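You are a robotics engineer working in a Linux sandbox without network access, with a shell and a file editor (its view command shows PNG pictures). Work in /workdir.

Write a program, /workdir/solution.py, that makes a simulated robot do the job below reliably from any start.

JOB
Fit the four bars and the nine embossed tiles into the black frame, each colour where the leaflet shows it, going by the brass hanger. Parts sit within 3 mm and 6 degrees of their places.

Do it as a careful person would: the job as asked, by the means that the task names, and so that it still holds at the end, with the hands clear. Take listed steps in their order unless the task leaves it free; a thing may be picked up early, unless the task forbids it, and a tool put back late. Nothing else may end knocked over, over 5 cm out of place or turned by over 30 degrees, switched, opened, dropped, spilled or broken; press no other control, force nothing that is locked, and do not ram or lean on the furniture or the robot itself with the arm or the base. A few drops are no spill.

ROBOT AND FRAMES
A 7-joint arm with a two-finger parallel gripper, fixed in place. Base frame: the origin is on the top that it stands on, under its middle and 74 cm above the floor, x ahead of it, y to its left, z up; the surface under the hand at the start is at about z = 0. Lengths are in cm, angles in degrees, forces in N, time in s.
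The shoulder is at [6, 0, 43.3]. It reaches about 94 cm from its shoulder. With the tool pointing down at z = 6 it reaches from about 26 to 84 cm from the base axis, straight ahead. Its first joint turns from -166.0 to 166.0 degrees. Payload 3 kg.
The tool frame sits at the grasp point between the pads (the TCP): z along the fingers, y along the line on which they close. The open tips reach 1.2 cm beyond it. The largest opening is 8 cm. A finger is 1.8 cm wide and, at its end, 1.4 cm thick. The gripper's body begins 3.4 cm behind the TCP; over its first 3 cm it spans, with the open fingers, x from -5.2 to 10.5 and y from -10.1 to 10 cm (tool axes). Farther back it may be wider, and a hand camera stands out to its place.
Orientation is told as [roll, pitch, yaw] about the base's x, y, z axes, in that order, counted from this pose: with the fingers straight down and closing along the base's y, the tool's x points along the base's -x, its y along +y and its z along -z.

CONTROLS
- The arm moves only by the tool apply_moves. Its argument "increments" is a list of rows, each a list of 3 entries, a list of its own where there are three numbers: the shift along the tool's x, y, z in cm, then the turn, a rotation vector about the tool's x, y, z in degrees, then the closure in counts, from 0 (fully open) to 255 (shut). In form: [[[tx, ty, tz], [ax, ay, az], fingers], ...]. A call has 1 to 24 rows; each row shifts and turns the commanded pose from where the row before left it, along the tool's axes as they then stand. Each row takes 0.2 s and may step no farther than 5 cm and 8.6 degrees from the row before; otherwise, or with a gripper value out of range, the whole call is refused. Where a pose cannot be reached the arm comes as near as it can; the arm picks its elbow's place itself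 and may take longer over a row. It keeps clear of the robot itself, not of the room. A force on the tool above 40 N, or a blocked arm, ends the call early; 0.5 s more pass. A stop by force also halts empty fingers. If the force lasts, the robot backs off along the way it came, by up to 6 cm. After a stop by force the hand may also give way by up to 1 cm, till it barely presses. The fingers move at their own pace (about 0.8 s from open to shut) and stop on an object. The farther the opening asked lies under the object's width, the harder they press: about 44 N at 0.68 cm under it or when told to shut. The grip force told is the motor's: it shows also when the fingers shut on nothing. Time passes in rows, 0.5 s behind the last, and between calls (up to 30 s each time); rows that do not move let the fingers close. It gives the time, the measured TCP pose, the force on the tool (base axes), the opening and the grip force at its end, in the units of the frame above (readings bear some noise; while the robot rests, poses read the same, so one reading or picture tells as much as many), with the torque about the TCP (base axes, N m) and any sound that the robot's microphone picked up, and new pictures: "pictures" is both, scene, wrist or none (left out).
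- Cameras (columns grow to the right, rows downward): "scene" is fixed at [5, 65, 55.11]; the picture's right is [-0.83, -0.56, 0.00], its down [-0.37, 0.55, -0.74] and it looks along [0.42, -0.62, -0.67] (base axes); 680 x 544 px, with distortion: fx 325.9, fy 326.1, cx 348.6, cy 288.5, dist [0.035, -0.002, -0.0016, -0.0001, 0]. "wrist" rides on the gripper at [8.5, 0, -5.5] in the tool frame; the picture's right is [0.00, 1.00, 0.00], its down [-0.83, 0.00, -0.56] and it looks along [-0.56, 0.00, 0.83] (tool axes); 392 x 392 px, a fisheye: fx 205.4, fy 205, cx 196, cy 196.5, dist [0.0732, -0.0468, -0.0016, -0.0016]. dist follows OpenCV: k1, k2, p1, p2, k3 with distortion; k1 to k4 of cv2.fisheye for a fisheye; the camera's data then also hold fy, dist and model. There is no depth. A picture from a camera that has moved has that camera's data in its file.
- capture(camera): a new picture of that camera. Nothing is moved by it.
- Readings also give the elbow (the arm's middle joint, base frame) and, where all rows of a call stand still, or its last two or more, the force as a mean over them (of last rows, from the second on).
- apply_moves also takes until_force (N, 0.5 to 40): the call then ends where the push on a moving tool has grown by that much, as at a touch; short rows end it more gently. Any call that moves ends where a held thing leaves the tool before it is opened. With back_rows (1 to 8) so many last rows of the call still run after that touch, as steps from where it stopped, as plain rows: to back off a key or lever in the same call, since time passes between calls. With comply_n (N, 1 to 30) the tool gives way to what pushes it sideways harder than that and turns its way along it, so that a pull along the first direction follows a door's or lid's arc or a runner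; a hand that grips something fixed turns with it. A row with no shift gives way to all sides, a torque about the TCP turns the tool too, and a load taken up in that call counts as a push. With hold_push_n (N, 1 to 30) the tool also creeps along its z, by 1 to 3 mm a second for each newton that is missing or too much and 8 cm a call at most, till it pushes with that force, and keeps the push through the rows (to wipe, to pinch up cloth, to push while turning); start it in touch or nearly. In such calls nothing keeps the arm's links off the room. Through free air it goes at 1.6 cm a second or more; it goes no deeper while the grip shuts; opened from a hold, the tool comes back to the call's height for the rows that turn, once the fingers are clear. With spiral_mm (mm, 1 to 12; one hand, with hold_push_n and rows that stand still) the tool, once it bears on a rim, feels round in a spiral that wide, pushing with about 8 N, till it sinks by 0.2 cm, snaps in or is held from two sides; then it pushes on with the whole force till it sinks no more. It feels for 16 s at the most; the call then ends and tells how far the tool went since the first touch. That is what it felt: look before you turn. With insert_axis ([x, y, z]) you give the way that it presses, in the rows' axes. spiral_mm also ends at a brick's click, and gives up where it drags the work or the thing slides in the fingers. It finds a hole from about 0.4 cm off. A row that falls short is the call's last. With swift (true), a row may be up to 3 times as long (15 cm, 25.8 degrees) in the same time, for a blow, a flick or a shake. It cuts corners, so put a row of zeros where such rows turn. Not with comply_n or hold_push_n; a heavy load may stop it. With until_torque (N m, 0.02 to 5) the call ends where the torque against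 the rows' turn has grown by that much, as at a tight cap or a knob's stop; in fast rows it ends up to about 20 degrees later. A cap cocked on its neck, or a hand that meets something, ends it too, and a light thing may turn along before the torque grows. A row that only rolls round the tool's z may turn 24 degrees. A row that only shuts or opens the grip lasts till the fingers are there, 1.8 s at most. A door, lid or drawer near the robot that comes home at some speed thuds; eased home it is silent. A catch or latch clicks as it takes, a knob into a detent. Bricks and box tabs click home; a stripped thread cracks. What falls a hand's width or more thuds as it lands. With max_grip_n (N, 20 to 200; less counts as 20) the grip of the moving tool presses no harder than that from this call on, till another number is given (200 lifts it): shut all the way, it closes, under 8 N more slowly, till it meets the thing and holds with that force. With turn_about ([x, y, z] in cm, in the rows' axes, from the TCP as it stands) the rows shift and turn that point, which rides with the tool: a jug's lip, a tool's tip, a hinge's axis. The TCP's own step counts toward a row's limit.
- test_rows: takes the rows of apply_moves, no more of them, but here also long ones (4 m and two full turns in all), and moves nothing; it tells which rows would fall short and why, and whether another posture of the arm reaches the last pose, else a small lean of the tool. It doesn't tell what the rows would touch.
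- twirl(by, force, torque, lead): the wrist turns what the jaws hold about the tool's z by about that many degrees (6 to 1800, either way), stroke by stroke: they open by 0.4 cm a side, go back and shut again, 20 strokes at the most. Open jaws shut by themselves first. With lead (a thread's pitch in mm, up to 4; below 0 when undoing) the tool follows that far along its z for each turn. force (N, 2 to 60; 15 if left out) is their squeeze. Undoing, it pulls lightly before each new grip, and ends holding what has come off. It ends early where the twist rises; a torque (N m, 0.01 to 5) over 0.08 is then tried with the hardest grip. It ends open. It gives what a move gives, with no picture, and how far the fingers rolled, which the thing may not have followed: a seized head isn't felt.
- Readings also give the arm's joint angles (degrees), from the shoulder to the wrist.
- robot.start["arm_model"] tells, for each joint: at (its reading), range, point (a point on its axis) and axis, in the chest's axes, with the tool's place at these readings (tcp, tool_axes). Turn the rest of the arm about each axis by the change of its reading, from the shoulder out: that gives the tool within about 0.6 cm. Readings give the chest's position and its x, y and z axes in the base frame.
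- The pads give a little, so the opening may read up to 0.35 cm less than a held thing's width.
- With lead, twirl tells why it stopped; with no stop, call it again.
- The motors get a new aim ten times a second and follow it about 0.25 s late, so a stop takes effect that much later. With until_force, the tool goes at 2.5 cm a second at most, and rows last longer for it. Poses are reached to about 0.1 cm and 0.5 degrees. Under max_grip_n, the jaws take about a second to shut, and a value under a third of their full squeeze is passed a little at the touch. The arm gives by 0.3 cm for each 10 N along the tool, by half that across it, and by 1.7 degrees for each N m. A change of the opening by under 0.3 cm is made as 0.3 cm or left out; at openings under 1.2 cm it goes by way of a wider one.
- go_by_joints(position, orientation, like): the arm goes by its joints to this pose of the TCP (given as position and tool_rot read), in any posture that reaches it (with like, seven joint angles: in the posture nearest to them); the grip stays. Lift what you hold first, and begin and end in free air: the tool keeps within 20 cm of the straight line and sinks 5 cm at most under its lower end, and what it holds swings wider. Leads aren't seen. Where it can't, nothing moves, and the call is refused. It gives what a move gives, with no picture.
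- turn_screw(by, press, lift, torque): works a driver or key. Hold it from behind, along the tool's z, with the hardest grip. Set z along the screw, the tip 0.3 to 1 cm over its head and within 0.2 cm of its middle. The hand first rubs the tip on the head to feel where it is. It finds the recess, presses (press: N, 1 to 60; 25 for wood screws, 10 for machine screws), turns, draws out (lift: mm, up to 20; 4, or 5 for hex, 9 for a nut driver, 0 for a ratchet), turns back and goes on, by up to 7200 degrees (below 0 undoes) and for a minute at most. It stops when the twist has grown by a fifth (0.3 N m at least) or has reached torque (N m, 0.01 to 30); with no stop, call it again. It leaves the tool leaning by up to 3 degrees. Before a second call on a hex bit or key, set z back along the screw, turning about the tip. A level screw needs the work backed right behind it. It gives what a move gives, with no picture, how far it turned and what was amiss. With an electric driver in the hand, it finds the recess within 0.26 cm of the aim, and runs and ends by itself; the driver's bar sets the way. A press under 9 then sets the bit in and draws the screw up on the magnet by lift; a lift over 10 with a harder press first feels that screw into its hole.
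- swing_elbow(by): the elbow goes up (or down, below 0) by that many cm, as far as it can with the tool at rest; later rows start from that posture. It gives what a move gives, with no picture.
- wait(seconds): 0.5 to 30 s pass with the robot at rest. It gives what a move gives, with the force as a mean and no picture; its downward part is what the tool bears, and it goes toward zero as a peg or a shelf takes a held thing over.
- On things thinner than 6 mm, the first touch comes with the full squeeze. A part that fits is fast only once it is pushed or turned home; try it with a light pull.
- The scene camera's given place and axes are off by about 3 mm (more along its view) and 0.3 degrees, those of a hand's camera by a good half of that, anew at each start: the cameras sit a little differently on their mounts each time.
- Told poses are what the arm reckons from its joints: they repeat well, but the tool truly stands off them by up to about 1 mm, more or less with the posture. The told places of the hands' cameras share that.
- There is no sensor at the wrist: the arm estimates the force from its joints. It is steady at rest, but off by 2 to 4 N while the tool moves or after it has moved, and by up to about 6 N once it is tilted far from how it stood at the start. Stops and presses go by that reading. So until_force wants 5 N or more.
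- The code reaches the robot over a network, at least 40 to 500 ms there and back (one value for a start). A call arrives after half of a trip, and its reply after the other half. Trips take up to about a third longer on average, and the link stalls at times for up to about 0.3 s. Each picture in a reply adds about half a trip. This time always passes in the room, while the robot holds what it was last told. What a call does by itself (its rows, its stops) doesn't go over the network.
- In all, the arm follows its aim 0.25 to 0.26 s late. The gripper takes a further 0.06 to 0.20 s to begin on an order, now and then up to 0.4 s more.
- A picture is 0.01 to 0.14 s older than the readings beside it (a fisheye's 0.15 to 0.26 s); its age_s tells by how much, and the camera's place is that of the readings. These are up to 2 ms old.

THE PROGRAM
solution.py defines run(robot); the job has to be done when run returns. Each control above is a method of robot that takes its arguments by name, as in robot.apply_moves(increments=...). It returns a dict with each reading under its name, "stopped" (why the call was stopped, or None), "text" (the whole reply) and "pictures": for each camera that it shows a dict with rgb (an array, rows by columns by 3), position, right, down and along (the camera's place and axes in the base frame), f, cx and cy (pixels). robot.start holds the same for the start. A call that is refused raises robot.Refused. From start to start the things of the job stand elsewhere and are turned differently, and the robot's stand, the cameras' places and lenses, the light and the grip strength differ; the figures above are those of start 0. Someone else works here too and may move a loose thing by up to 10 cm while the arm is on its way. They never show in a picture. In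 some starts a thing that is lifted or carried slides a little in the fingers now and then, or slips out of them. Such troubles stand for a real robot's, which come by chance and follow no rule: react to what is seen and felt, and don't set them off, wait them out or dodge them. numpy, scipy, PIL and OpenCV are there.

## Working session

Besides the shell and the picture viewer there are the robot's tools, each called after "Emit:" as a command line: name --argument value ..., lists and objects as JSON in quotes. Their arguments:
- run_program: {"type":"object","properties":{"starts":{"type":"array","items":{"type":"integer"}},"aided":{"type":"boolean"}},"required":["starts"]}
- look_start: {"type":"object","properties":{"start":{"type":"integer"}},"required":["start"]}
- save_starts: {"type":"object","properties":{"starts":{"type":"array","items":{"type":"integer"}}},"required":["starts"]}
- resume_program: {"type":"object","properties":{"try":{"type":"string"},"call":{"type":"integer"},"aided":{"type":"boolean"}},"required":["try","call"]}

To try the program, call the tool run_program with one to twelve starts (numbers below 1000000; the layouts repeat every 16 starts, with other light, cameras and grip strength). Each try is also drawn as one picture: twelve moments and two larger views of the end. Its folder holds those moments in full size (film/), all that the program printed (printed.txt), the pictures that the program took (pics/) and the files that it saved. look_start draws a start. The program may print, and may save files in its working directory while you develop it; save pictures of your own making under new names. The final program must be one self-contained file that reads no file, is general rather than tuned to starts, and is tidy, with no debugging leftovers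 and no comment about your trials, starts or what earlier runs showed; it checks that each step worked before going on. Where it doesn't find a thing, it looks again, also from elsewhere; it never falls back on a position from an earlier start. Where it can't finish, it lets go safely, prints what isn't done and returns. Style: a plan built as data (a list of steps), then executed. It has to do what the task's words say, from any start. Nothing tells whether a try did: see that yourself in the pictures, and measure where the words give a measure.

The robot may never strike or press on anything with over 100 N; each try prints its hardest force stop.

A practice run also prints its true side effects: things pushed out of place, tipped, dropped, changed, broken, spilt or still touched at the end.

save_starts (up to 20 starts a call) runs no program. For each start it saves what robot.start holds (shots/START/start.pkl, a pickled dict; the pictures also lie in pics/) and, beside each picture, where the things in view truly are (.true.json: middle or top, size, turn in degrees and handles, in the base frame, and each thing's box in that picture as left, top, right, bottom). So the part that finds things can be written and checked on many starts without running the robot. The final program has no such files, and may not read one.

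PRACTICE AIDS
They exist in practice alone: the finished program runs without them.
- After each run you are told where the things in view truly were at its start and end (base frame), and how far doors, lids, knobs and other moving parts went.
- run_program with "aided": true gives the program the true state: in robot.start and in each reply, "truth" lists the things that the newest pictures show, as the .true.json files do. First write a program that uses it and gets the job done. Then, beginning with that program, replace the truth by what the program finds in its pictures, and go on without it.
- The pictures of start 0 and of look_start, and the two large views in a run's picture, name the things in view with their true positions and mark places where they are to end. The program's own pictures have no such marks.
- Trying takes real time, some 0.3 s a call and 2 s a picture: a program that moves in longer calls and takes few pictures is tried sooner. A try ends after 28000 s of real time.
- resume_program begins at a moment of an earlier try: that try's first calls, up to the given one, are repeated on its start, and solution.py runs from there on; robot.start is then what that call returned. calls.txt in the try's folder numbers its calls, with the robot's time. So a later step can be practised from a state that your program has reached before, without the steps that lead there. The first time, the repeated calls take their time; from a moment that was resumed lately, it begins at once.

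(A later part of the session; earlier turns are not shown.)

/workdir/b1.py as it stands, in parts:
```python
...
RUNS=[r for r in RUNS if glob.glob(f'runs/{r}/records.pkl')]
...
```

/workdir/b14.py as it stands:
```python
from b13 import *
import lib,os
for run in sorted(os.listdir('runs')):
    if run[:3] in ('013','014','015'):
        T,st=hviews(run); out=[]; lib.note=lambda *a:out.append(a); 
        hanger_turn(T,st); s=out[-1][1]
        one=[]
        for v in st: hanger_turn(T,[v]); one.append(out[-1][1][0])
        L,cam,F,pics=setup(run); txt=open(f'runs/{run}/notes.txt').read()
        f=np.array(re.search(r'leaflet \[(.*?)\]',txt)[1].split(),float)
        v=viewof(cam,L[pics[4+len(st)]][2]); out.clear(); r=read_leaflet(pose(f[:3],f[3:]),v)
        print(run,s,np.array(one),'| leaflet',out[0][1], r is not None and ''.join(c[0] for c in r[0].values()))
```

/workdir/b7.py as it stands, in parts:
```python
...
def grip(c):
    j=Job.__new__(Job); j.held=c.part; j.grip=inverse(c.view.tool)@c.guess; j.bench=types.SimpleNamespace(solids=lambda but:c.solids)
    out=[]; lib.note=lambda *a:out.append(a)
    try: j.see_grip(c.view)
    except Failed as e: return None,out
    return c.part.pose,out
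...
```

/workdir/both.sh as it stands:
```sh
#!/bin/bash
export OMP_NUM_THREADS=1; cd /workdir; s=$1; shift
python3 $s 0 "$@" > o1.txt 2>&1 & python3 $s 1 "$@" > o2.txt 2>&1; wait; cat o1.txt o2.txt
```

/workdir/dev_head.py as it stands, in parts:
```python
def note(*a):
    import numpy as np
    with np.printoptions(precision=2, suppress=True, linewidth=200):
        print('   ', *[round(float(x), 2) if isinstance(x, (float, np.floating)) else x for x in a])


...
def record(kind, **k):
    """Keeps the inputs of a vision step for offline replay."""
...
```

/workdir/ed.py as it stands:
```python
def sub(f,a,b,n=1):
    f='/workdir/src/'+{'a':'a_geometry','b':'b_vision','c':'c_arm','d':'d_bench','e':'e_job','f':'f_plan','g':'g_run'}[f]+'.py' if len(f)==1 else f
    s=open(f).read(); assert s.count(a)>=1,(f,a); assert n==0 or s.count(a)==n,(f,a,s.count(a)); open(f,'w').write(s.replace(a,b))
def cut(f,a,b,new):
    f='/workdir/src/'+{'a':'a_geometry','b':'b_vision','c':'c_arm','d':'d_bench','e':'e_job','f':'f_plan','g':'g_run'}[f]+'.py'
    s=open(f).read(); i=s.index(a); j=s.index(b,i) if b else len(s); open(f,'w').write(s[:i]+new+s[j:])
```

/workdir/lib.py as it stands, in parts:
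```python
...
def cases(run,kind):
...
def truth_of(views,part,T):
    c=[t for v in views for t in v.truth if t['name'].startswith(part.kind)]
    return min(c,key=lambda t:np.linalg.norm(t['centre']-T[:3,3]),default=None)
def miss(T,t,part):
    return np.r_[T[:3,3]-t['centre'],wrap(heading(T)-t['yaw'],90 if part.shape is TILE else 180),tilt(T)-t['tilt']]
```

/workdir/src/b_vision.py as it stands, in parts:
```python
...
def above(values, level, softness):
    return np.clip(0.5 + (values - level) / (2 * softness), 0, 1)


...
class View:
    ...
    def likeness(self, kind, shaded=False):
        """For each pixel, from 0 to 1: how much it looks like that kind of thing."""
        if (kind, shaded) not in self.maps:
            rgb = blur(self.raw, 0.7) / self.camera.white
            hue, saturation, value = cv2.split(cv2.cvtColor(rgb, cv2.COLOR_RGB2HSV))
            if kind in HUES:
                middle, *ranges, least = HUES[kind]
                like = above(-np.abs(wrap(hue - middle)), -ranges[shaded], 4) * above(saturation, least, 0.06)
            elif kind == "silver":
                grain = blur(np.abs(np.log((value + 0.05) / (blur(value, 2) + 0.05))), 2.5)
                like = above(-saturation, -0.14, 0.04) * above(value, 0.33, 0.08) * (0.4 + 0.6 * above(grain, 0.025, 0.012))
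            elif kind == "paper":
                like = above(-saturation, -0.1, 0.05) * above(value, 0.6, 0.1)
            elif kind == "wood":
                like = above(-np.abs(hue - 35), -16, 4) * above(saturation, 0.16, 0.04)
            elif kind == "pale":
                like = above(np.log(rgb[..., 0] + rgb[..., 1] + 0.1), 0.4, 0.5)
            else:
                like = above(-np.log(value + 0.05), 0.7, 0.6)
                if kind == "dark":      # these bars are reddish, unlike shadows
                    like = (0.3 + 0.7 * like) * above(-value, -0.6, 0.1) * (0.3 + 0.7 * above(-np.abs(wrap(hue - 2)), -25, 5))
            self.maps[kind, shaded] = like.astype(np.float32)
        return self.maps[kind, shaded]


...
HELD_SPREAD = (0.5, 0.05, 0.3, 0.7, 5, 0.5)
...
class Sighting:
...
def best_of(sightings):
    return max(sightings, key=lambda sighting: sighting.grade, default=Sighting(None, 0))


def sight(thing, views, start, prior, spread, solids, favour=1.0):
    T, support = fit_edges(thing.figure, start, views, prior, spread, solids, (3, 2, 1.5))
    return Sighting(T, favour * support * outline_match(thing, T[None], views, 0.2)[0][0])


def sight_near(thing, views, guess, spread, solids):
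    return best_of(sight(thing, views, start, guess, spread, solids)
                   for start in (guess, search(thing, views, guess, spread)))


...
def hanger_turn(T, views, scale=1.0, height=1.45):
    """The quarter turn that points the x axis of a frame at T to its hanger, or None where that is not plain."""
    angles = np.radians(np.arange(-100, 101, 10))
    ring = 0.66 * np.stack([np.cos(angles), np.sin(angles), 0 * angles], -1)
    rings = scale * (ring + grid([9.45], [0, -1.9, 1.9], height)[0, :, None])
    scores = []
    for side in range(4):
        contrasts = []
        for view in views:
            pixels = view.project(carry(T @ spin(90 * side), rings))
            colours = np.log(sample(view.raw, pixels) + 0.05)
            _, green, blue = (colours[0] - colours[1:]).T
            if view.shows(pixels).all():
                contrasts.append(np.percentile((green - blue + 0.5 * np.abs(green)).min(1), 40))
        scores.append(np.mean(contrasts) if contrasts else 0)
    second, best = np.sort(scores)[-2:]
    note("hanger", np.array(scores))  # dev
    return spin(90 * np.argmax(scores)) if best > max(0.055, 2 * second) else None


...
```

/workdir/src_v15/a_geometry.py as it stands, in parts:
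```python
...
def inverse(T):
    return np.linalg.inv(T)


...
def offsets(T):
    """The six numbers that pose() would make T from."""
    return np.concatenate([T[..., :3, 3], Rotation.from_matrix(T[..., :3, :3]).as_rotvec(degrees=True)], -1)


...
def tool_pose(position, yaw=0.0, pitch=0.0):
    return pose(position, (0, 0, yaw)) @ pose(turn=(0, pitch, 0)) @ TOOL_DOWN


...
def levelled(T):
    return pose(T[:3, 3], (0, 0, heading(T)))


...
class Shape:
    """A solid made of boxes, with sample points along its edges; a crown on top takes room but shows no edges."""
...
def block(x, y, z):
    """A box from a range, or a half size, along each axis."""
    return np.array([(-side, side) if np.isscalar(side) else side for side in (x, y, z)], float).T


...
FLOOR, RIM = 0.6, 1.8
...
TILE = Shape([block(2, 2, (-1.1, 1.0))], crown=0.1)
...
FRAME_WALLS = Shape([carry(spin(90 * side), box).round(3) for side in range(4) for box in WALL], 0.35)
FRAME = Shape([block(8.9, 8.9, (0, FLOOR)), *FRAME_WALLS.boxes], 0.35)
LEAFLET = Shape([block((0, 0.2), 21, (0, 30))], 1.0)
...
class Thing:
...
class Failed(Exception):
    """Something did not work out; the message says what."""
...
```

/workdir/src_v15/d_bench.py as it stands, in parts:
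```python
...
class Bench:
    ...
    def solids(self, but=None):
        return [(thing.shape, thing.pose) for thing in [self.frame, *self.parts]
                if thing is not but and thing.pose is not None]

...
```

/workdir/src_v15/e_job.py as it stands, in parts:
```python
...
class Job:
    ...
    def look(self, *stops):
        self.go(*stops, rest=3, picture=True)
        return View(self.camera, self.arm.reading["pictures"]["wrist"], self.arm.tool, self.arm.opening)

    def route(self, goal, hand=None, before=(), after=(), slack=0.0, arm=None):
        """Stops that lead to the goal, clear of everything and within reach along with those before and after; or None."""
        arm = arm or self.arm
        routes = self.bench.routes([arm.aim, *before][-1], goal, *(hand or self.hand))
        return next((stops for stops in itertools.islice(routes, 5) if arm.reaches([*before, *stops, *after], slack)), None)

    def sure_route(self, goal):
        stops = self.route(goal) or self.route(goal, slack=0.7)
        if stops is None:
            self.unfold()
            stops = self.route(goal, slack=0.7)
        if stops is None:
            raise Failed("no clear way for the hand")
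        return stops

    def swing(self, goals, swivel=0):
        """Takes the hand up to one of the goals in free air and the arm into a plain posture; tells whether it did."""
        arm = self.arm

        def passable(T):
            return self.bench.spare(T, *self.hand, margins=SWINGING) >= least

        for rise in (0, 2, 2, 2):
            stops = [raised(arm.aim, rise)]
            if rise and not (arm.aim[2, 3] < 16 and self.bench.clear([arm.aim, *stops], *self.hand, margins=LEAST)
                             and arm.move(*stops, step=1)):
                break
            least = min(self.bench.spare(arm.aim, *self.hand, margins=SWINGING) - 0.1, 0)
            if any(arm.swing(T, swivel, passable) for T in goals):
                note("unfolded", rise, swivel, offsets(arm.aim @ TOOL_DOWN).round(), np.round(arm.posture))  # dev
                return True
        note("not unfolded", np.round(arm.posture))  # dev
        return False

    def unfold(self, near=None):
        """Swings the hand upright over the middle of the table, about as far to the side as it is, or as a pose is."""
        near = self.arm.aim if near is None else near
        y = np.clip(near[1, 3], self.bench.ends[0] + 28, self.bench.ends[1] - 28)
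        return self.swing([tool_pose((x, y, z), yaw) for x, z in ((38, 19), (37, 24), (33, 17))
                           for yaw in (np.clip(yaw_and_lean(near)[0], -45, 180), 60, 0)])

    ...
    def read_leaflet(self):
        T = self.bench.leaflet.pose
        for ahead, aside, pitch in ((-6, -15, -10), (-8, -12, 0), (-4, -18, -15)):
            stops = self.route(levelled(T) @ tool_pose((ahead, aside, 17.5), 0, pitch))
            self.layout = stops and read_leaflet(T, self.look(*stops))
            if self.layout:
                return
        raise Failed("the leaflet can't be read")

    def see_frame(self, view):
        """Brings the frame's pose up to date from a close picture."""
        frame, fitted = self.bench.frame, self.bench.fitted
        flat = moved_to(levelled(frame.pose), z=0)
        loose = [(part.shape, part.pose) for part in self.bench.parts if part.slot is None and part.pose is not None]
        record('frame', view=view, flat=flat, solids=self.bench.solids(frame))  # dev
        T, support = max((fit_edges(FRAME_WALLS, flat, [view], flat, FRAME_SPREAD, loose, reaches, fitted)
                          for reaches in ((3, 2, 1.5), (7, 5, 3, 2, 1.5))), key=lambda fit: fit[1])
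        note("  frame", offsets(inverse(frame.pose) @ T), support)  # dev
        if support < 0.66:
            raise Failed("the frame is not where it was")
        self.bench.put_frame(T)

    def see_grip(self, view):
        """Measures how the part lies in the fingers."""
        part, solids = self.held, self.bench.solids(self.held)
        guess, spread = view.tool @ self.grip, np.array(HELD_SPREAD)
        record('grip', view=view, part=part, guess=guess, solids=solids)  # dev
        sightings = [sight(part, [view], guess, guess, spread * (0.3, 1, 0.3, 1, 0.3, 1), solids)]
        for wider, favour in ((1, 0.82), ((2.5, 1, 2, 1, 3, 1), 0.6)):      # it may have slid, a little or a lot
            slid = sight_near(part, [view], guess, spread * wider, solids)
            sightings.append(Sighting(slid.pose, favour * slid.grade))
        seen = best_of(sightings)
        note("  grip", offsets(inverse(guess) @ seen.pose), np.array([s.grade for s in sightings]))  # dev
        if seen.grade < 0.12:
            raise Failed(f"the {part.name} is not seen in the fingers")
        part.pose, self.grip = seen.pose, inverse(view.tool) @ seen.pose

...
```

View /workdir/m.png

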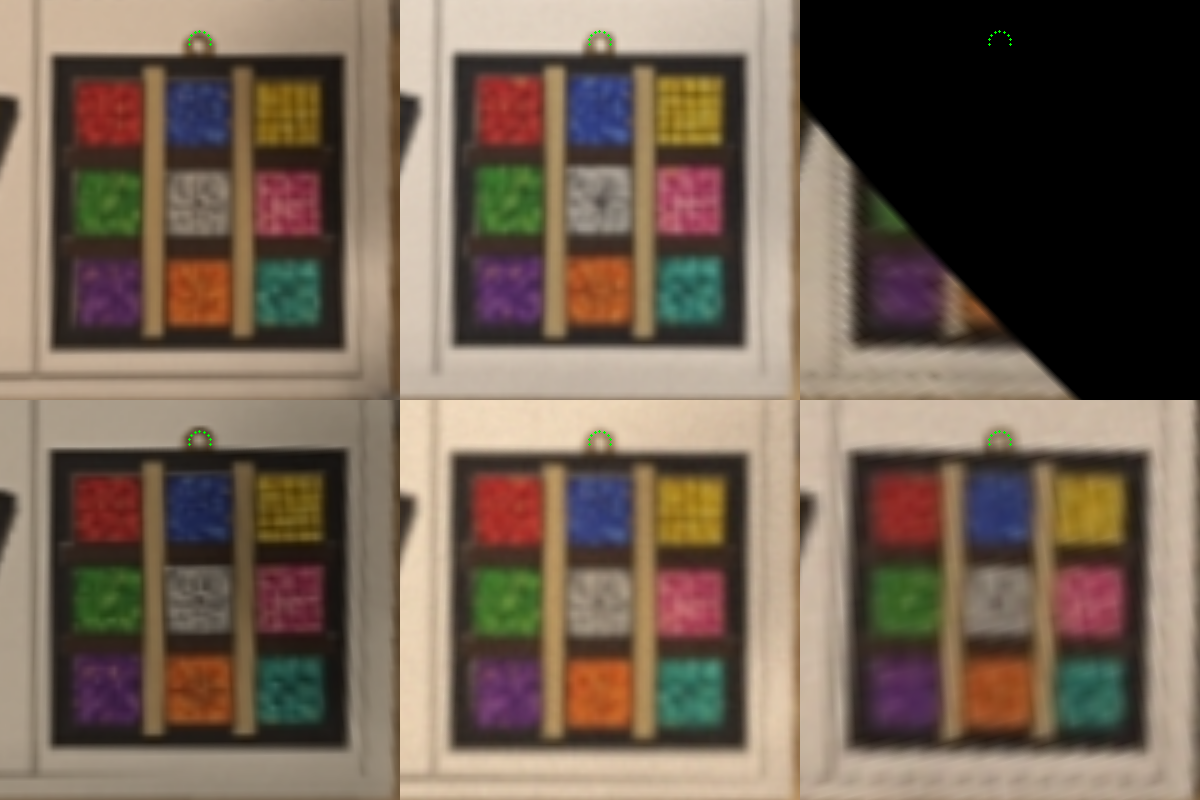

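```bash
cd /workdir && export OMP_NUM_THREADS=1; python3 - <<'EOF'
from ed import *
sub('b','ring = 0.66 * np.stack','ring = 0.6 * np.stack')
sub('b','best > max(0.055, 2 * second)','best > max(0.08, 2.5 * second)')
cut('e','''        for ahead, aside, pitch in ((-6''','''    def see_frame''','''        for ahead, aside, pitch in ((-6, -15, -10), (-8, -12, 0), (-4, -18, -15)):
            stops = self.any_route(levelled(T) @ tool_pose((ahead, aside, 17.5), 0, pitch))
            self.layout = stops and read_leaflet(T, self.look(*stops))
            if self.layout:
                return
        raise Failed("the leaflet can't be read")

''')
cut('e','''    def sure_route''','''    def swing(''','''    def any_route(self, goal):
        """Stops that lead to the goal, if need be with less margin or after unfolding the arm; or None."""
        stops = self.route(goal) or self.route(goal, slack=0.7)
        if stops is None:
            self.unfold()
        return stops or self.route(goal, slack=0.7)

    def sure_route(self, goal):
        stops = self.any_route(goal)
        if stops is None:
            raise Failed("no clear way for the hand")
        return stops

''')
sub('a','FRAME = Shape([block(8.9, 8.9, (0, FLOOR)), *FRAME_WALLS.boxes], 0.35)','''HANGER = block((8.9, 10.2), 0.9, (1.2, 1.45))
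FRAME = Shape([block(8.9, 8.9, (0, FLOOR)), HANGER, *FRAME_WALLS.boxes], 0.35)''')
EOF
grep -n "def cut" -A8 ed.py; grep -n "def sure_route" -B8 -A10 src/e_job.py; python3 b14.py | cut -c1-120
```

```text
4:def cut(f,a,b,new):
5-    f='/workdir/src/'+{'a':'a_geometry','b':'b_vision','c':'c_arm','d':'d_bench','e':'e_job','f':'f_plan','g':'g_run'}[f]+'.py'
6-    s=open(f).read(); i=s.index(a); j=s.index(b,i) if b else len(s); open(f,'w').write(s[:i]+new+s[j:])
32-
33-    def any_route(self, goal):
34-        """Stops that lead to the goal, if need be with less margin or after unfolding the arm; or None."""
35-        stops = self.route(goal) or self.route(goal, slack=0.7)
36-        if stops is None:
37-            self.unfold()
38-        return stops or self.route(goal, slack=0.7)
39-
40:    def sure_route(self, goal):
41-        stops = self.any_route(goal)
42-        if stops is None:
43-            raise Failed("no clear way for the hand")
44-        return stops
45-
46-    def swing(self, goals, swivel=0):
47-        """Takes the hand up to one of the goals in free air and the arm into a plain posture; tells whether it did."""
48-        arm = self.arm
49-
50-        def passable(T):
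013_start13 [ 0.45  0.02  0.03 -0.01] [0.42 0.54 0.4 ] | leaflet [ 0.25  0.   -0.    0.03] rbygsppot
013_start14 [ 0.5   0.03  0.01 -0.01] [0.57 0.56 0.37 0.49] | leaflet [0.39 0.01 0.   0.  ] rbygsppot
013_start2 [ 0.47  0.03 -0.    0.02] [0.5  0.52 0.46 0.42] | leaflet [0.21 0.   0.   0.  ] rbygsppot
013_start5 [ 0.45  0.01 -0.01  0.03] [0.47 0.54 0.4  0.39] | leaflet [ 0.23 -0.   -0.   -0.  ] rbygsppot
014_start1 [0.41 0.02 0.02 0.04] [0.4  0.43 0.38 0.43] | leaflet [ 0.27  0.   -0.    0.01] rbygsppot
014_start3 [ 0.52  0.03 -0.02 -0.  ] [0.61 0.62 0.38 0.48] | leaflet [0.44 0.   0.   0.01] rbygsppot
014_start4 [0.44 0.01 0.02 0.  ] [0.46 0.47 0.39 0.43] | leaflet [0.16 0.01 0.   0.01] rbygsppot
014_start6 [ 0.45 -0.    0.03  0.03] [0.51 0.48 0.34 0.46] | leaflet [ 0.32  0.   -0.    0.01] rbygsppot
014_start7 [0.48 0.01 0.02 0.02] [0.57 0.62 0.35 0.4 ] | leaflet [ 0.34  0.    0.   -0.  ] rbygsppot
014_start8 [ 0.46  0.   -0.   -0.02] [0.52 0.56 0.39 0.35] | leaflet [ 0.3  -0.    0.    0.01] rbygsppot
015_start22 [ 0.44 -0.   -0.    0.01] [0.41 0.47 0.39 0.5 ] | leaflet [ 0.44  0.   -0.01 -0.  ] rbygsppot
015_start25 [0.43 0.01 0.01 0.  ] [0.42 0.53 0.39 0.37] | leaflet [ 0.27 -0.   -0.    0.  ] rbygsppot
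015_start26 [ 0.42 -0.01  0.01  0.02] [0.42 0.47 0.39 0.4 ] | leaflet [ 0.28  0.   -0.    0.  ] rbygsppot
015_start27 [0.49 0.01 0.01 0.01] [0.47 0.51 0.5 ] | leaflet [ 0.25  0.   -0.01 -0.  ] rbygsppot
015_start28 [0.45 0.02 0.01 0.04] [0.53 0.59 0.37 0.32] | leaflet [ 0.26 -0.   -0.    0.  ] rbygsppot
015_start29 [ 0.49  0.04  0.02 -0.01] [0.43 0.58 0.47] | leaflet [0.35 0.   0.   0.02] rbygsppot
015_start30 [ 0.48  0.03  0.02 -0.01] [0.61 0.6  0.34 0.39] | leaflet [0 0 0 0] False
015_start31 [ 0.41  0.03 -0.    0.03] [0.47 0.5  0.39 0.28] | leaflet [ 0.3   0.01 -0.    0.  ] rbygsppot
```

```bash
cd /workdir && export OMP_NUM_THREADS=1; cat b7.py; cat b8.py; cat b1.py; cat b2.py; python3 b8.py 015_start30:263 013_start14:244
```

```text
from b1 import *
import types
def grip(c):
    j=Job.__new__(Job); j.held=c.part; j.grip=inverse(c.view.tool)@c.guess; j.bench=types.SimpleNamespace(solids=lambda but:c.solids)
    out=[]; lib.note=lambda *a:out.append(a)
    try: j.see_grip(c.view)
    except Failed as e: return None,out
    return c.part.pose,out
if __name__=='__main__':
  E={}; half=int(sys.argv[1])
  for run in RUNS[half::2]:
    for c in cases(run,'grip'):
        T,out=grip(c); t=truth_of([c.view],c.part,c.guess)
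        if T is None or t is None: print(run,c.view.call,c.part.name,'none',t and t['centre']-c.guess[:3,3],out[0][2]); continue
        m=miss(T,t,c.part); E.setdefault(c.part.kind if c.part.shape is not TILE else 'tile',[]).append(m)
        if np.abs(m[:3]).max()>0.2 or abs(m[3])>1.5 or abs(m[4])>3: print(run,c.view.call,c.part.name,m,'tilt',t['tilt'],'guess',miss(c.guess,t,c.part),out[0][2])
  for k,v in E.items(): print(k,len(v),np.sqrt((np.array(v)**2).mean(0)))
from b7 import *
ims=[]
for a in sys.argv[1:]:
    r,cs=a.split(':'); cs=list(map(int,cs.split(',')))
    for c in cases(r,'grip'):
        if c.view.call in cs:
            T,out=grip(c); v=c.view; crop=(126,185,140,140)
            for P in (c.guess,T): print(r,v.call,offsets(inverse(c.guess)@P),outline_match(c.part,P[None],[v],.2)[0],fit_edges(c.part.shape,P,[v],P,np.array(FLAT_SPREAD)*.001,c.solids,(1.5,))[1])
            ims+=[cv2.resize(u8(v.likeness(c.part.kind,True))[185:325,126:266][::-1,::-1].copy(),(420,420)),draw(v,[(c.part.shape,c.guess)],3,crop),draw(v,[(c.part.shape,T)],3,crop)]
tile_images(ims,3,'m.png')
from lib import *
import lib
lib.note=lambda *a:None
import os; RUNS=sorted(r.split('/')[-1] for r in glob.glob('runs/'+os.environ.get('R','0[1-9]')+'*') if r>'runs/013')
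RUNS=[r for r in RUNS if glob.glob(f'runs/{r}/records.pkl')]
def unroll(T): 
    x=T[:3,0]; y=unit(np.cross((0,0,1),x)); U=T.copy(); U[:3,:3]=np.c_[x,y,np.cross(x,y)]; return U
def close(c):
    g=c.guess if c.part.shape is TILE else unroll(c.guess)
    return sight_lying(c.part,[c.view],g,np.array(LOOSE_SPREAD[c.part.shape])*(.6,.6,.6,.8,.8,.6),c.solids)
if __name__=='__main__':
  E={}; half=int(sys.argv[1])
  for run in RUNS[half::2]:
    for c in cases(run,'close'):
        if len(sys.argv)>2 and c.part.kind not in sys.argv[2:]: continue
        s=close(c)
        t=truth_of([c.view],c.part,s.pose)
        if t is None: print(run,c.view.call,c.part.name,'no truth'); continue
        m=miss(s.pose,t,c.part)
        if np.linalg.norm(m[:2])<2: E.setdefault(c.part.kind if c.part.shape is not TILE else 'tile',[]).append(np.r_[m,s.grade])
        if np.abs(m[:3]).max()>0.24 or abs(m[3])>2.5 or abs(m[4])>3.5 or s.grade<.3:
            print(run,c.view.call,c.part.name,m,'grade %.2f'%s.grade,'true z',t['centre'][2],'tilt',t['tilt'],'wood %.2f'%DEBUG[-1][0],[(round(float(x.pose[2,3]),1),round(tilt(x.pose)),round(float(x.grade),2)) for x in DEBUG[-1][1]])
  for k,v in E.items(): print(k,len(v),np.sqrt((np.array(v)**2).mean(0)),'least grade %.2f'%min(x[-1] for x in v))
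from b1 import *
want={}
for a in sys.argv[1:]:
    r,c=a.split(':'); want[r]=list(map(int,c.split(',')))
ims=[]
for run in want:
    for c in cases(run,'close'):
        if c.view.call in want[run]:
            s=close(c)
            t=truth_of([c.view],c.part,s.pose); Tt=c.part.turned_like(tpose(t),s.pose)
            f=sight(c.part,[c.view],Tt,Tt,FLAT_SPREAD if t['tilt']<1 else np.array(LOOSE_SPREAD[c.part.shape])*(1,1,.1,1,1,1),c.solids)
            for n,T in (('fit',s.pose),('from truth',f.pose)):
                print(run,c.view.call,n,miss(T,t,c.part),outline_match(c.part,T[None],[c.view],.2)[0],fit_edges(c.part.shape,T,[c.view],T,np.array(FLAT_SPREAD)*.001,c.solids,(1.5,))[1])
            px=c.view.project(Tt[None,:3,3])[0]; w=90 if c.part.shape is TILE else 220
            crop=(int(np.clip(px[0]-w/2,0,392-w)),int(np.clip(px[1]-w/2,0,392-w)),w,w); sc=520//w
            lk=u8(c.view.likeness(c.part.kind))[crop[1]:crop[1]+w,crop[0]:crop[0]+w][::-1,::-1]
            ims+= [lk,draw(c.view,[(c.part.shape,s.pose)],sc,crop),draw(c.view,[(c.part.shape,f.pose)],sc,crop)]
            ims[-3:]=[cv2.resize(np.ascontiguousarray(i),(440,440)) for i in ims[-3:]]
tile_images(ims,3,'m.png')
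015_start30 263 [0. 0. 0. 0. 0. 0.] [0.37] 0.5454545454545454
015_start30 263 [  0.02   0.02  -0.39   0.29 -37.77  -0.42] [0.66] 0.7580645161290323
013_start14 244 [-0.  0.  0. -0.  0.  0.] [0.49] 0.2537313432835821
013_start14 244 [ 0.05 -0.02  0.05  0.15 -0.78 -0.02] [0.48] 0.7741935483870968
```

View /workdir/m.png

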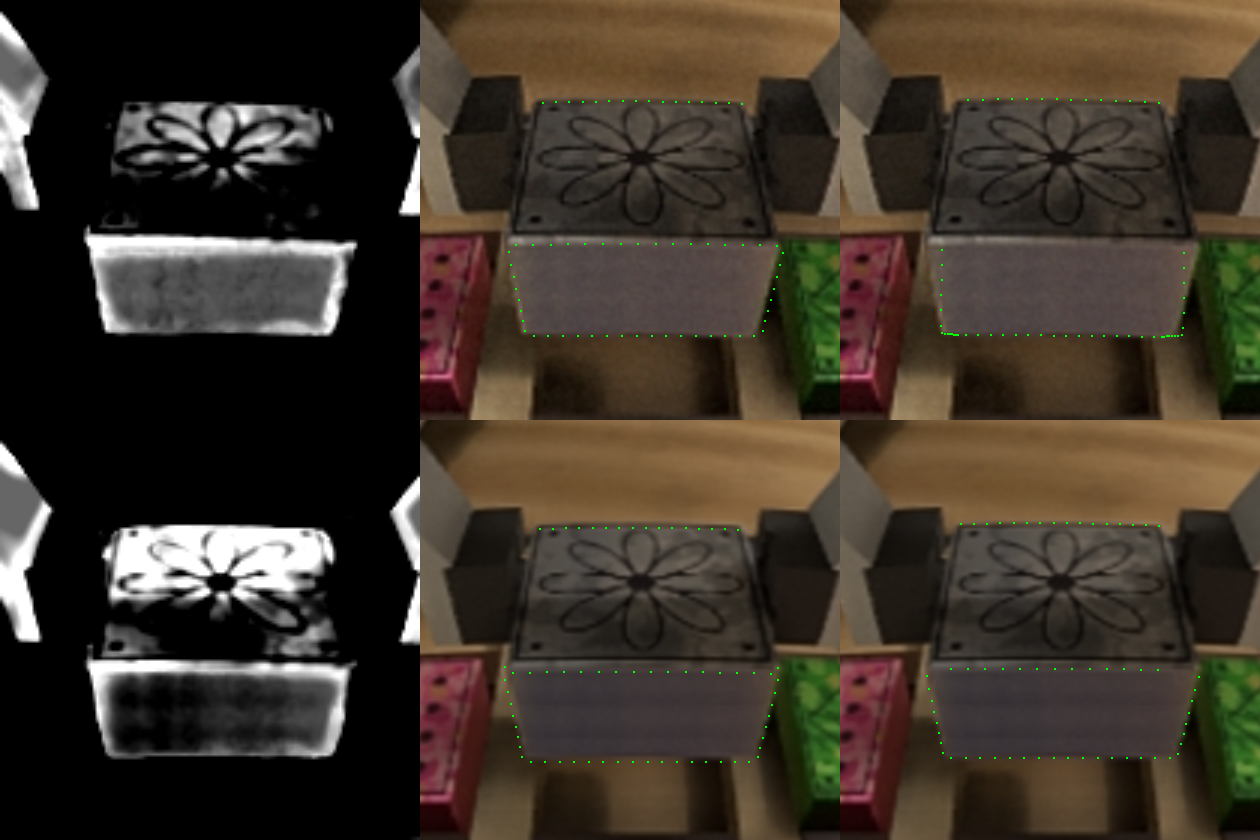

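```bash
cd /workdir && export OMP_NUM_THREADS=1; python3 - <<'EOF'
from ed import *
sub('b','''            elif kind == "paper":''','''            elif kind == "grey":
                like = above(-saturation, -0.27, 0.1)
            elif kind == "paper":''')
sub('e','''        part, solids = self.held, self.bench.solids(self.held)
        guess, spread''','''        part, solids = self.held, self.bench.solids(self.held)
        model = Thing("grey", TILE) if part.kind == "silver" else part      # held, its face mirrors the dark hand
        guess, spread''')
sub('e','sightings = [sight(part, [view], guess, guess,','sightings = [sight(model, [view], guess, guess,')
sub('e','slid = sight_near(part, [view]','slid = sight_near(model, [view]')
EOF
cat > b16.py <<'EOF'
from b7 import *
for run in RUNS[int(sys.argv[1])::2]:
    for c in cases(run,'grip'):
        if c.part.kind=='silver':
            T,out=grip(c); t=truth_of([c.view],c.part,c.guess)
            print(run,c.view.call,T is not None and miss(T,t,c.part),'guess',miss(c.guess,t,c.part),out[0][2])
EOF
./both.sh b16.py
```

```text
013_start13 297 [ 0.07  0.08  0.09 -0.03  0.46] guess [ 0.01  0.07  0.04 -0.4   0.  ] [0.36 0.3  0.22]
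013_start2 279 [ 0.08  0.07  0.04 -0.43  1.29] guess [ 0.04  0.13  0.04 -0.5   0.22] [0.27 0.21 0.27]
014_start1 286 [ 0.14  0.1   0.03 -0.41  0.16] guess [ 0.08  0.09 -0.03 -0.4   0.14] [0.39 0.32 0.32]
014_start4 365 [-0.22  1.47  1.59 -0.85 15.58] guess [-0.01  0.04 -0.06 -0.7  -1.8 ] [0.17 0.15 0.19]
014_start7 427 [ 0.15 -0.04  0.01  0.32  0.84] guess [ 0.2  -0.01 -0.06  0.3   0.22] [0.48 0.4  0.29]
015_start22 284 [-0.02  0.06  0.17  0.27 -0.24] guess [-0.06  0.06  0.29  0.3  -0.7 ] [0.54 0.51 0.35]
015_start26 257 [-0.05  0.07  0.02  0.49  0.17] guess [-0.03  0.03  0.07  0.6   0.1 ] [0.59 0.52 0.38]
015_start28 267 [ 0.07  0.01  0.03 -0.02  0.73] guess [ 0.05  0.01 -0.08 -0.1   0.41] [0.53 0.43 0.33]
015_start30 263 [-0.2  -0.07  0.04 -0.01  0.37] guess [-0.17 -0.01  0.04  0.1   0.5 ] [0.6  0.51 0.38]
013_start14 244 [ 0.02 -0.02 -0.04 -0.72  0.7 ] guess [ 0.07 -0.03 -0.09 -0.7   0.1 ] [0.58 0.49 0.35]
013_start14 275 [ 0.17  0.    0.01 -0.38  0.63] guess [ 0.16  0.01  0.02 -0.43  0.22] [0.39 0.31 0.29]
013_start5 308 [ 0.13  0.09 -0.04  0.23  0.99] guess [ 0.09  0.03 -0.08  0.2   0.14] [0.45 0.36 0.26]
014_start3 252 [ 0.06  0.11 -0.03  0.35  0.79] guess [ 0.02  0.11 -0.04  0.2   0.4 ] [0.24 0.19 0.14]
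014_start6 416 [-0.19  0.01  0.04  0.5   0.35] guess [-0.07 -0.   -0.06  0.5   0.36] [0.51 0.44 0.33]
014_start8 339 [ 0.   -0.04 -0.04 -0.01  0.41] guess [ 0.04  0.01 -0.04 -0.2   0.2 ] [0.52 0.41 0.3 ]
015_start25 243 [ 0.    0.58 -0.08 -0.99  0.39] guess [ 0.02  0.64 -0.08 -0.9   0.1 ] [0.15 0.14 0.1 ]
015_start27 280 [-0.01 -0.02 -0.03  0.12  0.98] guess [ 0.04  0.01 -0.05  0.2  -1.68] [0.62 0.48 0.35]
015_start29 274 [ 0.04  0.14  0.03 -0.72  0.98] guess [-0.02  0.08 -0.03 -0.8   0.32] [0.38 0.32 0.23]
015_start31 260 [-0.06 -0.03 -0.02 -0.25 -0.65] guess [-0.14 -0.13 -0.09 -1.   -2.68] [0.62 0.53 0.39]
```

```bash
cd /workdir && export OMP_NUM_THREADS=1; sed -i "s/v.likeness(c.part.kind,True)/v.likeness('grey' if c.part.kind=='silver' else c.part.kind,True)/" b8.py; python3 b8.py 014_start4:365 015_start25:243 014_start3:252
```

```text
014_start4 365 [ 0.  0. -0. -0. -0. -0.] [0.71] 0.3548387096774194
014_start4 365 [  1.44   0.     1.65   0.38 -17.78  -0.09] [0.09] 0.44680851063829785
015_start25 243 [-0.  0.  0.  0. -0. -0.] [0.53] 0.26229508196721313
015_start25 243 [-0.06  0.02  0.    0.15 -0.39 -0.09] [0.57] 0.3384615384615385
014_start3 252 [ 0.  0.  0. -0.  0. -0.] [0.58] 0.6268656716417911
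014_start3 252 [ 0.   -0.04  0.01 -0.03 -0.66  0.14] [0.57] 0.7313432835820896
```

View /workdir/m.png

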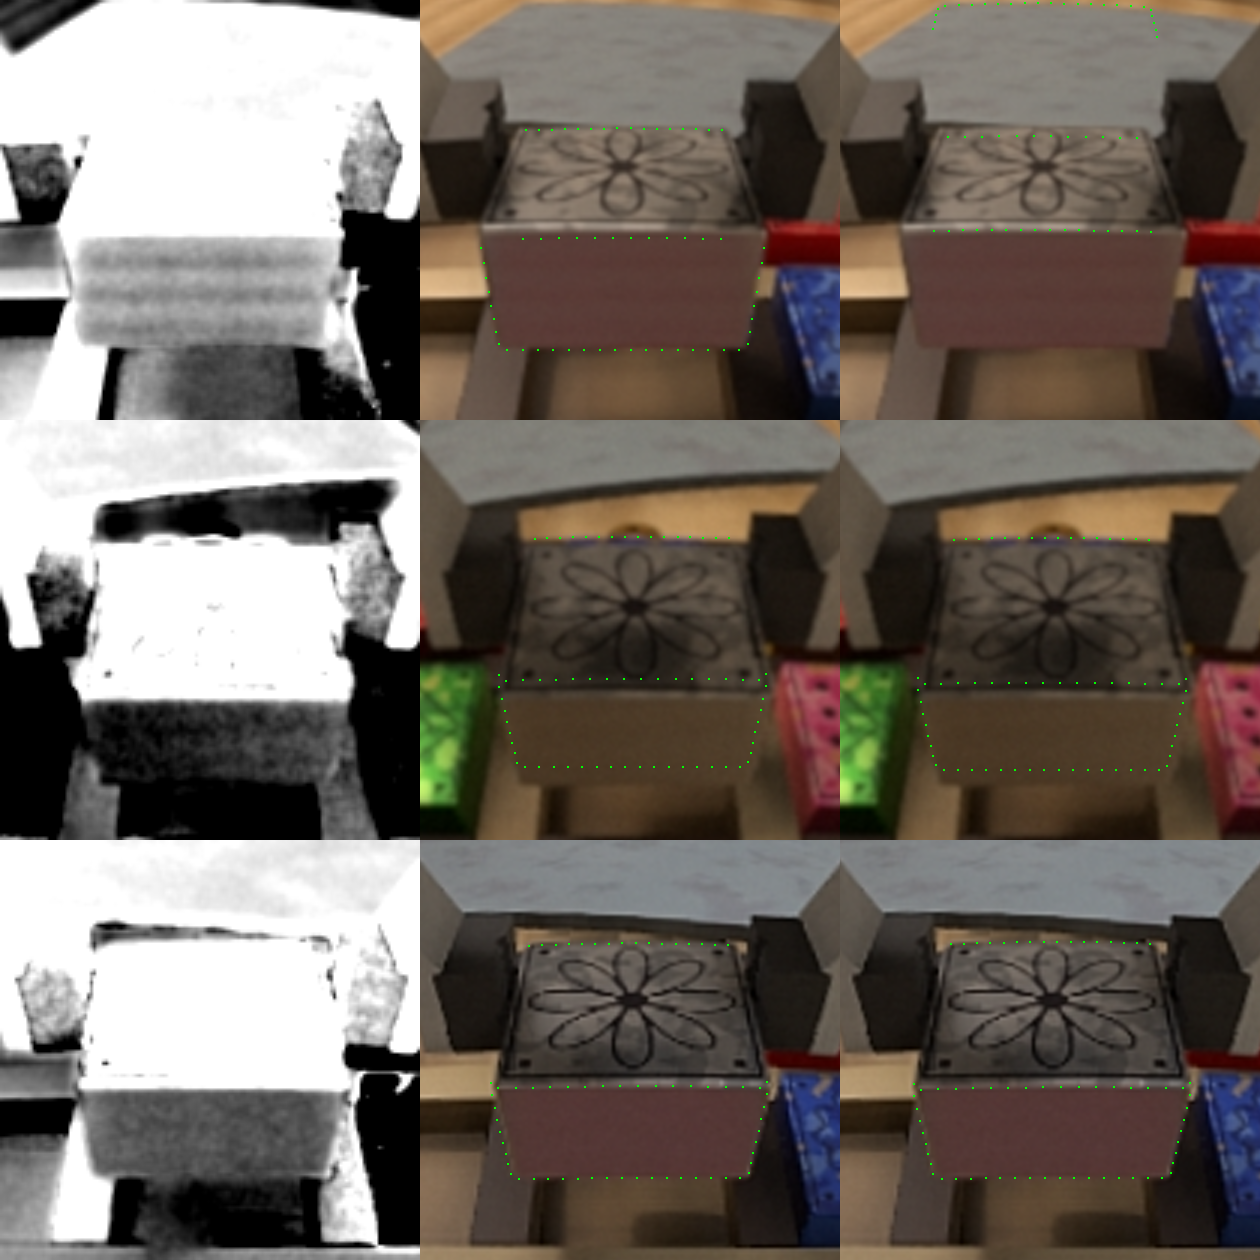

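```bash
cd /workdir && export OMP_NUM_THREADS=1; cat > b17.py <<'EOF'
from b7 import *
n=0
for run in RUNS[int(sys.argv[1])::2]:
    for c in cases(run,'grip'):
        t=truth_of([c.view],c.part,c.guess); n+=1
        if t is None: print(run,c.view.call,c.part.name,'no truth'); continue
        m=miss(c.guess,t,c.part)
        if np.abs(m[:3]).max()>.33 or abs(m[4])>4:
            T,out=grip(c)
            print(run,c.view.call,c.part.name,'guess',m,'fit',T is not None and miss(T,t,c.part),out[0][2])
print(n)
EOF
./both.sh b17.py
```

```text
013_start2 333 teal tile guess [ 0.34  0.03  0.09  0.44 -0.78] fit [ 0.18 -0.02  0.06  0.29  0.17] [0.49 0.39 0.29]
014_start1 127 red tile guess [ 0.11  0.08  0.72 -0.1  -0.86] fit [ 0.18  0.06  0.01 -0.14 -0.75] [0.09 0.61 0.45]
014_start1 308 purple tile guess [ 0.1  -0.04  0.01 -0.53 -4.79] fit [ 0.13  0.02  0.02 -0.62 -4.09] [0.51 0.43 0.31]
014_start4 490 teal tile guess [-0.22 -0.11 -0.63 -0.4  -7.9 ] fit [ 0.19 -0.02 -0.13  0.01 -3.49] [0.04 0.31 0.22]
014_start4 504 teal tile guess [ 0.33 -0.02 -0.75  0.2  -7.85] fit [ 0.29 -0.07 -0.62 -0.17 -7.41] [0.62 0.52 0.38]
014_start4 576 orange tile guess [-0.12  0.01 -0.4  -0.6  -2.78] fit [-0.11 -0.06  0.   -1.16 -1.73] [0.06 0.46 0.29]
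015_start26 51 dark bar guess [-0.03  0.05  0.07  0.3  -5.64] fit [-0.03  0.09 -0.01  0.34 -1.45] [0.57 0.52 0.38]
015_start28 220 green tile guess [-0.35 -0.02 -0.01 -0.31 -0.64] fit [-0.04 -0.02 -0.03 -0.28 -0.38] [0.08 0.52 0.38]
015_start30 392 orange tile guess [-0.55 -0.14 -0.53 -0.7  -9.8 ] fit [-0.19 -0.11  0.02 -0.23 -0.07] [0.15 0.4  0.29]
015_start30 424 orange tile guess [ 0.04  0.06  0.27  0.3  -7.59] fit [-0.11 -0.06  0.03 -0.59 -1.63] [0.26 0.41 0.33]
131
013_start5 220 blue tile guess [-0.02  0.33 -0.26 -1.2  -0.59] fit [-0.04  0.13  0.04 -0.94 -0.07] [0.43 0.47 0.37]
014_start3 193 green tile guess [-0.05  0.02  0.36  0.07 -1.72] fit [-0.09  0.03  0.14 -0.   -0.89] [0.53 0.52 0.38]
014_start3 229 pink tile guess [ 0.32 -0.   -0.57  0.39 -9.9 ] fit [-0.05  0.01 -0.31  0.31 -6.48] [0.38 0.44 0.4 ]
014_start8 70 dark bar guess [-0.03 -0.07  0.29 -0.4  -4.9 ] fit [-0.08 -0.02  0.02 -0.58 -1.32] [0.48 0.49 0.35]
015_start25 243 silver tile guess [ 0.02  0.64 -0.08 -0.9   0.1 ] fit [ 0.    0.58 -0.08 -0.99  0.39] [0.15 0.14 0.1 ]
015_start29 166 yellow tile guess [-0.14  0.1   0.99  0.6  -0.78] fit [-0.1   0.14 -0.02  0.51 -0.28] [0.11 0.61 0.45]
129
```

```bash
cd /workdir && export OMP_NUM_THREADS=1; python3 - <<'EOF'
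from ed import *
cut('e','''        model = Thing("grey", TILE)''','''        seen = best_of(sightings)
        note("  grip"''','''        guess, spread = view.tool @ self.grip, np.array(HELD_SPREAD)
        record('grip', view=view, part=part, guess=guess, solids=solids)  # dev
        sightings = [sight(part, [view], guess, guess, spread * (0.3, 1, 0.3, 1, 0.3, 1), solids)]
        for wider, favour in ((1, 0.85), ((2.5, 1, 2, 1, 2.5, 1), 0.75)):      # it may have slid, a little or a lot
            slid = sight_near(part, [view], guess, spread * wider, solids)
            oddness = np.sum((offsets(inverse(guess) @ slid.pose)[::2] / (1.5, 1.5, 20)) ** 2)
            sightings.append(Sighting(slid.pose, favour * slid.grade / (1 + oddness ** 2)))
''')
EOF
./both.sh b16.py; cp src/b_vision.py /tmp/b_keep.py; python3 - <<'EOF'
from ed import *
sub('b','''            elif kind == "silver":
''','''            elif kind == "silver" and shaded:
                like = above(-saturation, -0.2, 0.08)
            elif kind == "silver":
''')
EOF
echo; ./both.sh b16.py; cp /tmp/b_keep.py src/b_vision.py
```

```text
013_start13 297 [ 0.07  0.08  0.09 -0.03  0.46] guess [ 0.01  0.07  0.04 -0.4   0.  ] [0.45 0.38 0.34]
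013_start2 279 [ 0.08  0.07  0.04 -0.43  1.29] guess [ 0.04  0.13  0.04 -0.5   0.22] [0.32 0.26 0.23]
014_start1 286 [ 0.14  0.1   0.03 -0.41  0.16] guess [ 0.08  0.09 -0.03 -0.4   0.14] [0.57 0.48 0.43]
014_start4 365 [-0.01  0.01  0.04 -0.83 -0.95] guess [-0.01  0.04 -0.06 -0.7  -1.8 ] [0.46 0.42 0.37]
014_start7 427 [ 0.15 -0.04  0.01  0.32  0.84] guess [ 0.2  -0.01 -0.06  0.3   0.22] [0.67 0.57 0.5 ]
015_start22 284 [-0.02  0.06  0.17  0.27 -0.24] guess [-0.06  0.06  0.29  0.3  -0.7 ] [0.32 0.28 0.11]
015_start26 257 [-0.05  0.07  0.02  0.49  0.17] guess [-0.03  0.03  0.07  0.6   0.1 ] [0.38 0.34 0.3 ]
015_start28 267 [ 0.07  0.01  0.03 -0.02  0.73] guess [ 0.05  0.01 -0.08 -0.1   0.41] [0.61 0.52 0.46]
015_start30 263 [-0.2  -0.07  0.04 -0.01  0.37] guess [-0.17 -0.01  0.04  0.1   0.5 ] [0.28 0.25 0.22]
013_start14 244 [ 0.02 -0.02 -0.04 -0.72  0.7 ] guess [ 0.07 -0.03 -0.09 -0.7   0.1 ] [0.36 0.3  0.16]
013_start14 275 [ 0.17  0.    0.01 -0.38  0.63] guess [ 0.16  0.01  0.02 -0.43  0.22] [0.57 0.47 0.42]
013_start5 308 [ 0.13  0.09 -0.04  0.23  0.99] guess [ 0.09  0.03 -0.08  0.2   0.14] [0.68 0.57 0.5 ]
014_start3 252 [ 0.06  0.11 -0.03  0.35  0.79] guess [ 0.02  0.11 -0.04  0.2   0.4 ] [0.42 0.35 0.31]
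014_start6 416 [-0.19  0.01  0.04  0.5   0.35] guess [-0.07 -0.   -0.06  0.5   0.36] [0.29 0.25 0.2 ]
014_start8 339 [ 0.   -0.04 -0.04 -0.01  0.41] guess [ 0.04  0.01 -0.04 -0.2   0.2 ] [0.66 0.56 0.5 ]
015_start25 243 [ 0.    0.58 -0.08 -0.99  0.39] guess [ 0.02  0.64 -0.08 -0.9   0.1 ] [0.2  0.17 0.12]
015_start27 280 [-0.01 -0.02 -0.03  0.12  0.98] guess [ 0.04  0.01 -0.05  0.2  -1.68] [0.36 0.29 0.26]
015_start29 274 [ 0.04  0.14  0.03 -0.72  0.98] guess [-0.02  0.08 -0.03 -0.8   0.32] [0.4  0.34 0.3 ]
015_start31 260 [-0.06 -0.03 -0.02 -0.25 -0.65] guess [-0.14 -0.13 -0.09 -1.   -2.68] [0.3  0.27 0.03]

013_start13 297 [ 0.07  0.08  0.09 -0.03  0.46] guess [ 0.01  0.07  0.04 -0.4   0.  ] [0.56 0.48 0.43]
013_start2 279 [ 0.08  0.07  0.04 -0.43  1.29] guess [ 0.04  0.13  0.04 -0.5   0.22] [0.54 0.45 0.39]
014_start1 286 [ 0.14  0.1   0.03 -0.41  0.16] guess [ 0.08  0.09 -0.03 -0.4   0.14] [0.62 0.53 0.46]
014_start4 365 [-0.01  0.01  0.04 -0.83 -0.95] guess [-0.01  0.04 -0.06 -0.7  -1.8 ] [0.36 0.33 0.29]
014_start7 427 [ 0.15 -0.04  0.01  0.32  0.84] guess [ 0.2  -0.01 -0.06  0.3   0.22] [0.69 0.58 0.52]
015_start22 284 [-0.02  0.06  0.17  0.27 -0.24] guess [-0.06  0.06  0.29  0.3  -0.7 ] [0.42 0.39 0.32]
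015_start26 257 [-0.05  0.07  0.02  0.49  0.17] guess [-0.03  0.03  0.07  0.6   0.1 ] [0.41 0.38 0.33]
015_start28 267 [ 0.07  0.01  0.03 -0.02  0.73] guess [ 0.05  0.01 -0.08 -0.1   0.41] [0.68 0.58 0.51]
015_start30 263 [-0.2  -0.07  0.04 -0.01  0.37] guess [-0.17 -0.01  0.04  0.1   0.5 ] [0.41 0.35 0.32]
013_start14 244 [ 0.02 -0.02 -0.04 -0.72  0.7 ] guess [ 0.07 -0.03 -0.09 -0.7   0.1 ] [0.39 0.32 0.28]
013_start14 275 [ 0.17  0.    0.01 -0.38  0.63] guess [ 0.16  0.01  0.02 -0.43  0.22] [0.6  0.49 0.43]
013_start5 308 [ 0.13  0.09 -0.04  0.23  0.99] guess [ 0.09  0.03 -0.08  0.2   0.14] [0.69 0.58 0.51]
014_start3 252 [ 0.06  0.11 -0.03  0.35  0.79] guess [ 0.02  0.11 -0.04  0.2   0.4 ] [0.46 0.39 0.34]
014_start6 416 [-0.19  0.01  0.04  0.5   0.35] guess [-0.07 -0.   -0.06  0.5   0.36] [0.38 0.33 0.28]
014_start8 339 [ 0.   -0.04 -0.04 -0.01  0.41] guess [ 0.04  0.01 -0.04 -0.2   0.2 ] [0.66 0.56 0.49]
015_start25 243 [ 0.03  0.28 -0.18 -0.86  3.45] guess [ 0.02  0.64 -0.08 -0.9   0.1 ] [0.27 0.28 0.25]
015_start27 280 [-0.01 -0.02 -0.03  0.12  0.98] guess [ 0.04  0.01 -0.05  0.2  -1.68] [0.42 0.34 0.04]
015_start29 274 [ 0.04  0.14  0.03 -0.72  0.98] guess [-0.02  0.08 -0.03 -0.8   0.32] [0.52 0.44 0.39]
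015_start31 260 [-0.06 -0.03 -0.02 -0.25 -0.65] guess [-0.14 -0.13 -0.09 -1.   -2.68] [0.44 0.39 0.34]
```

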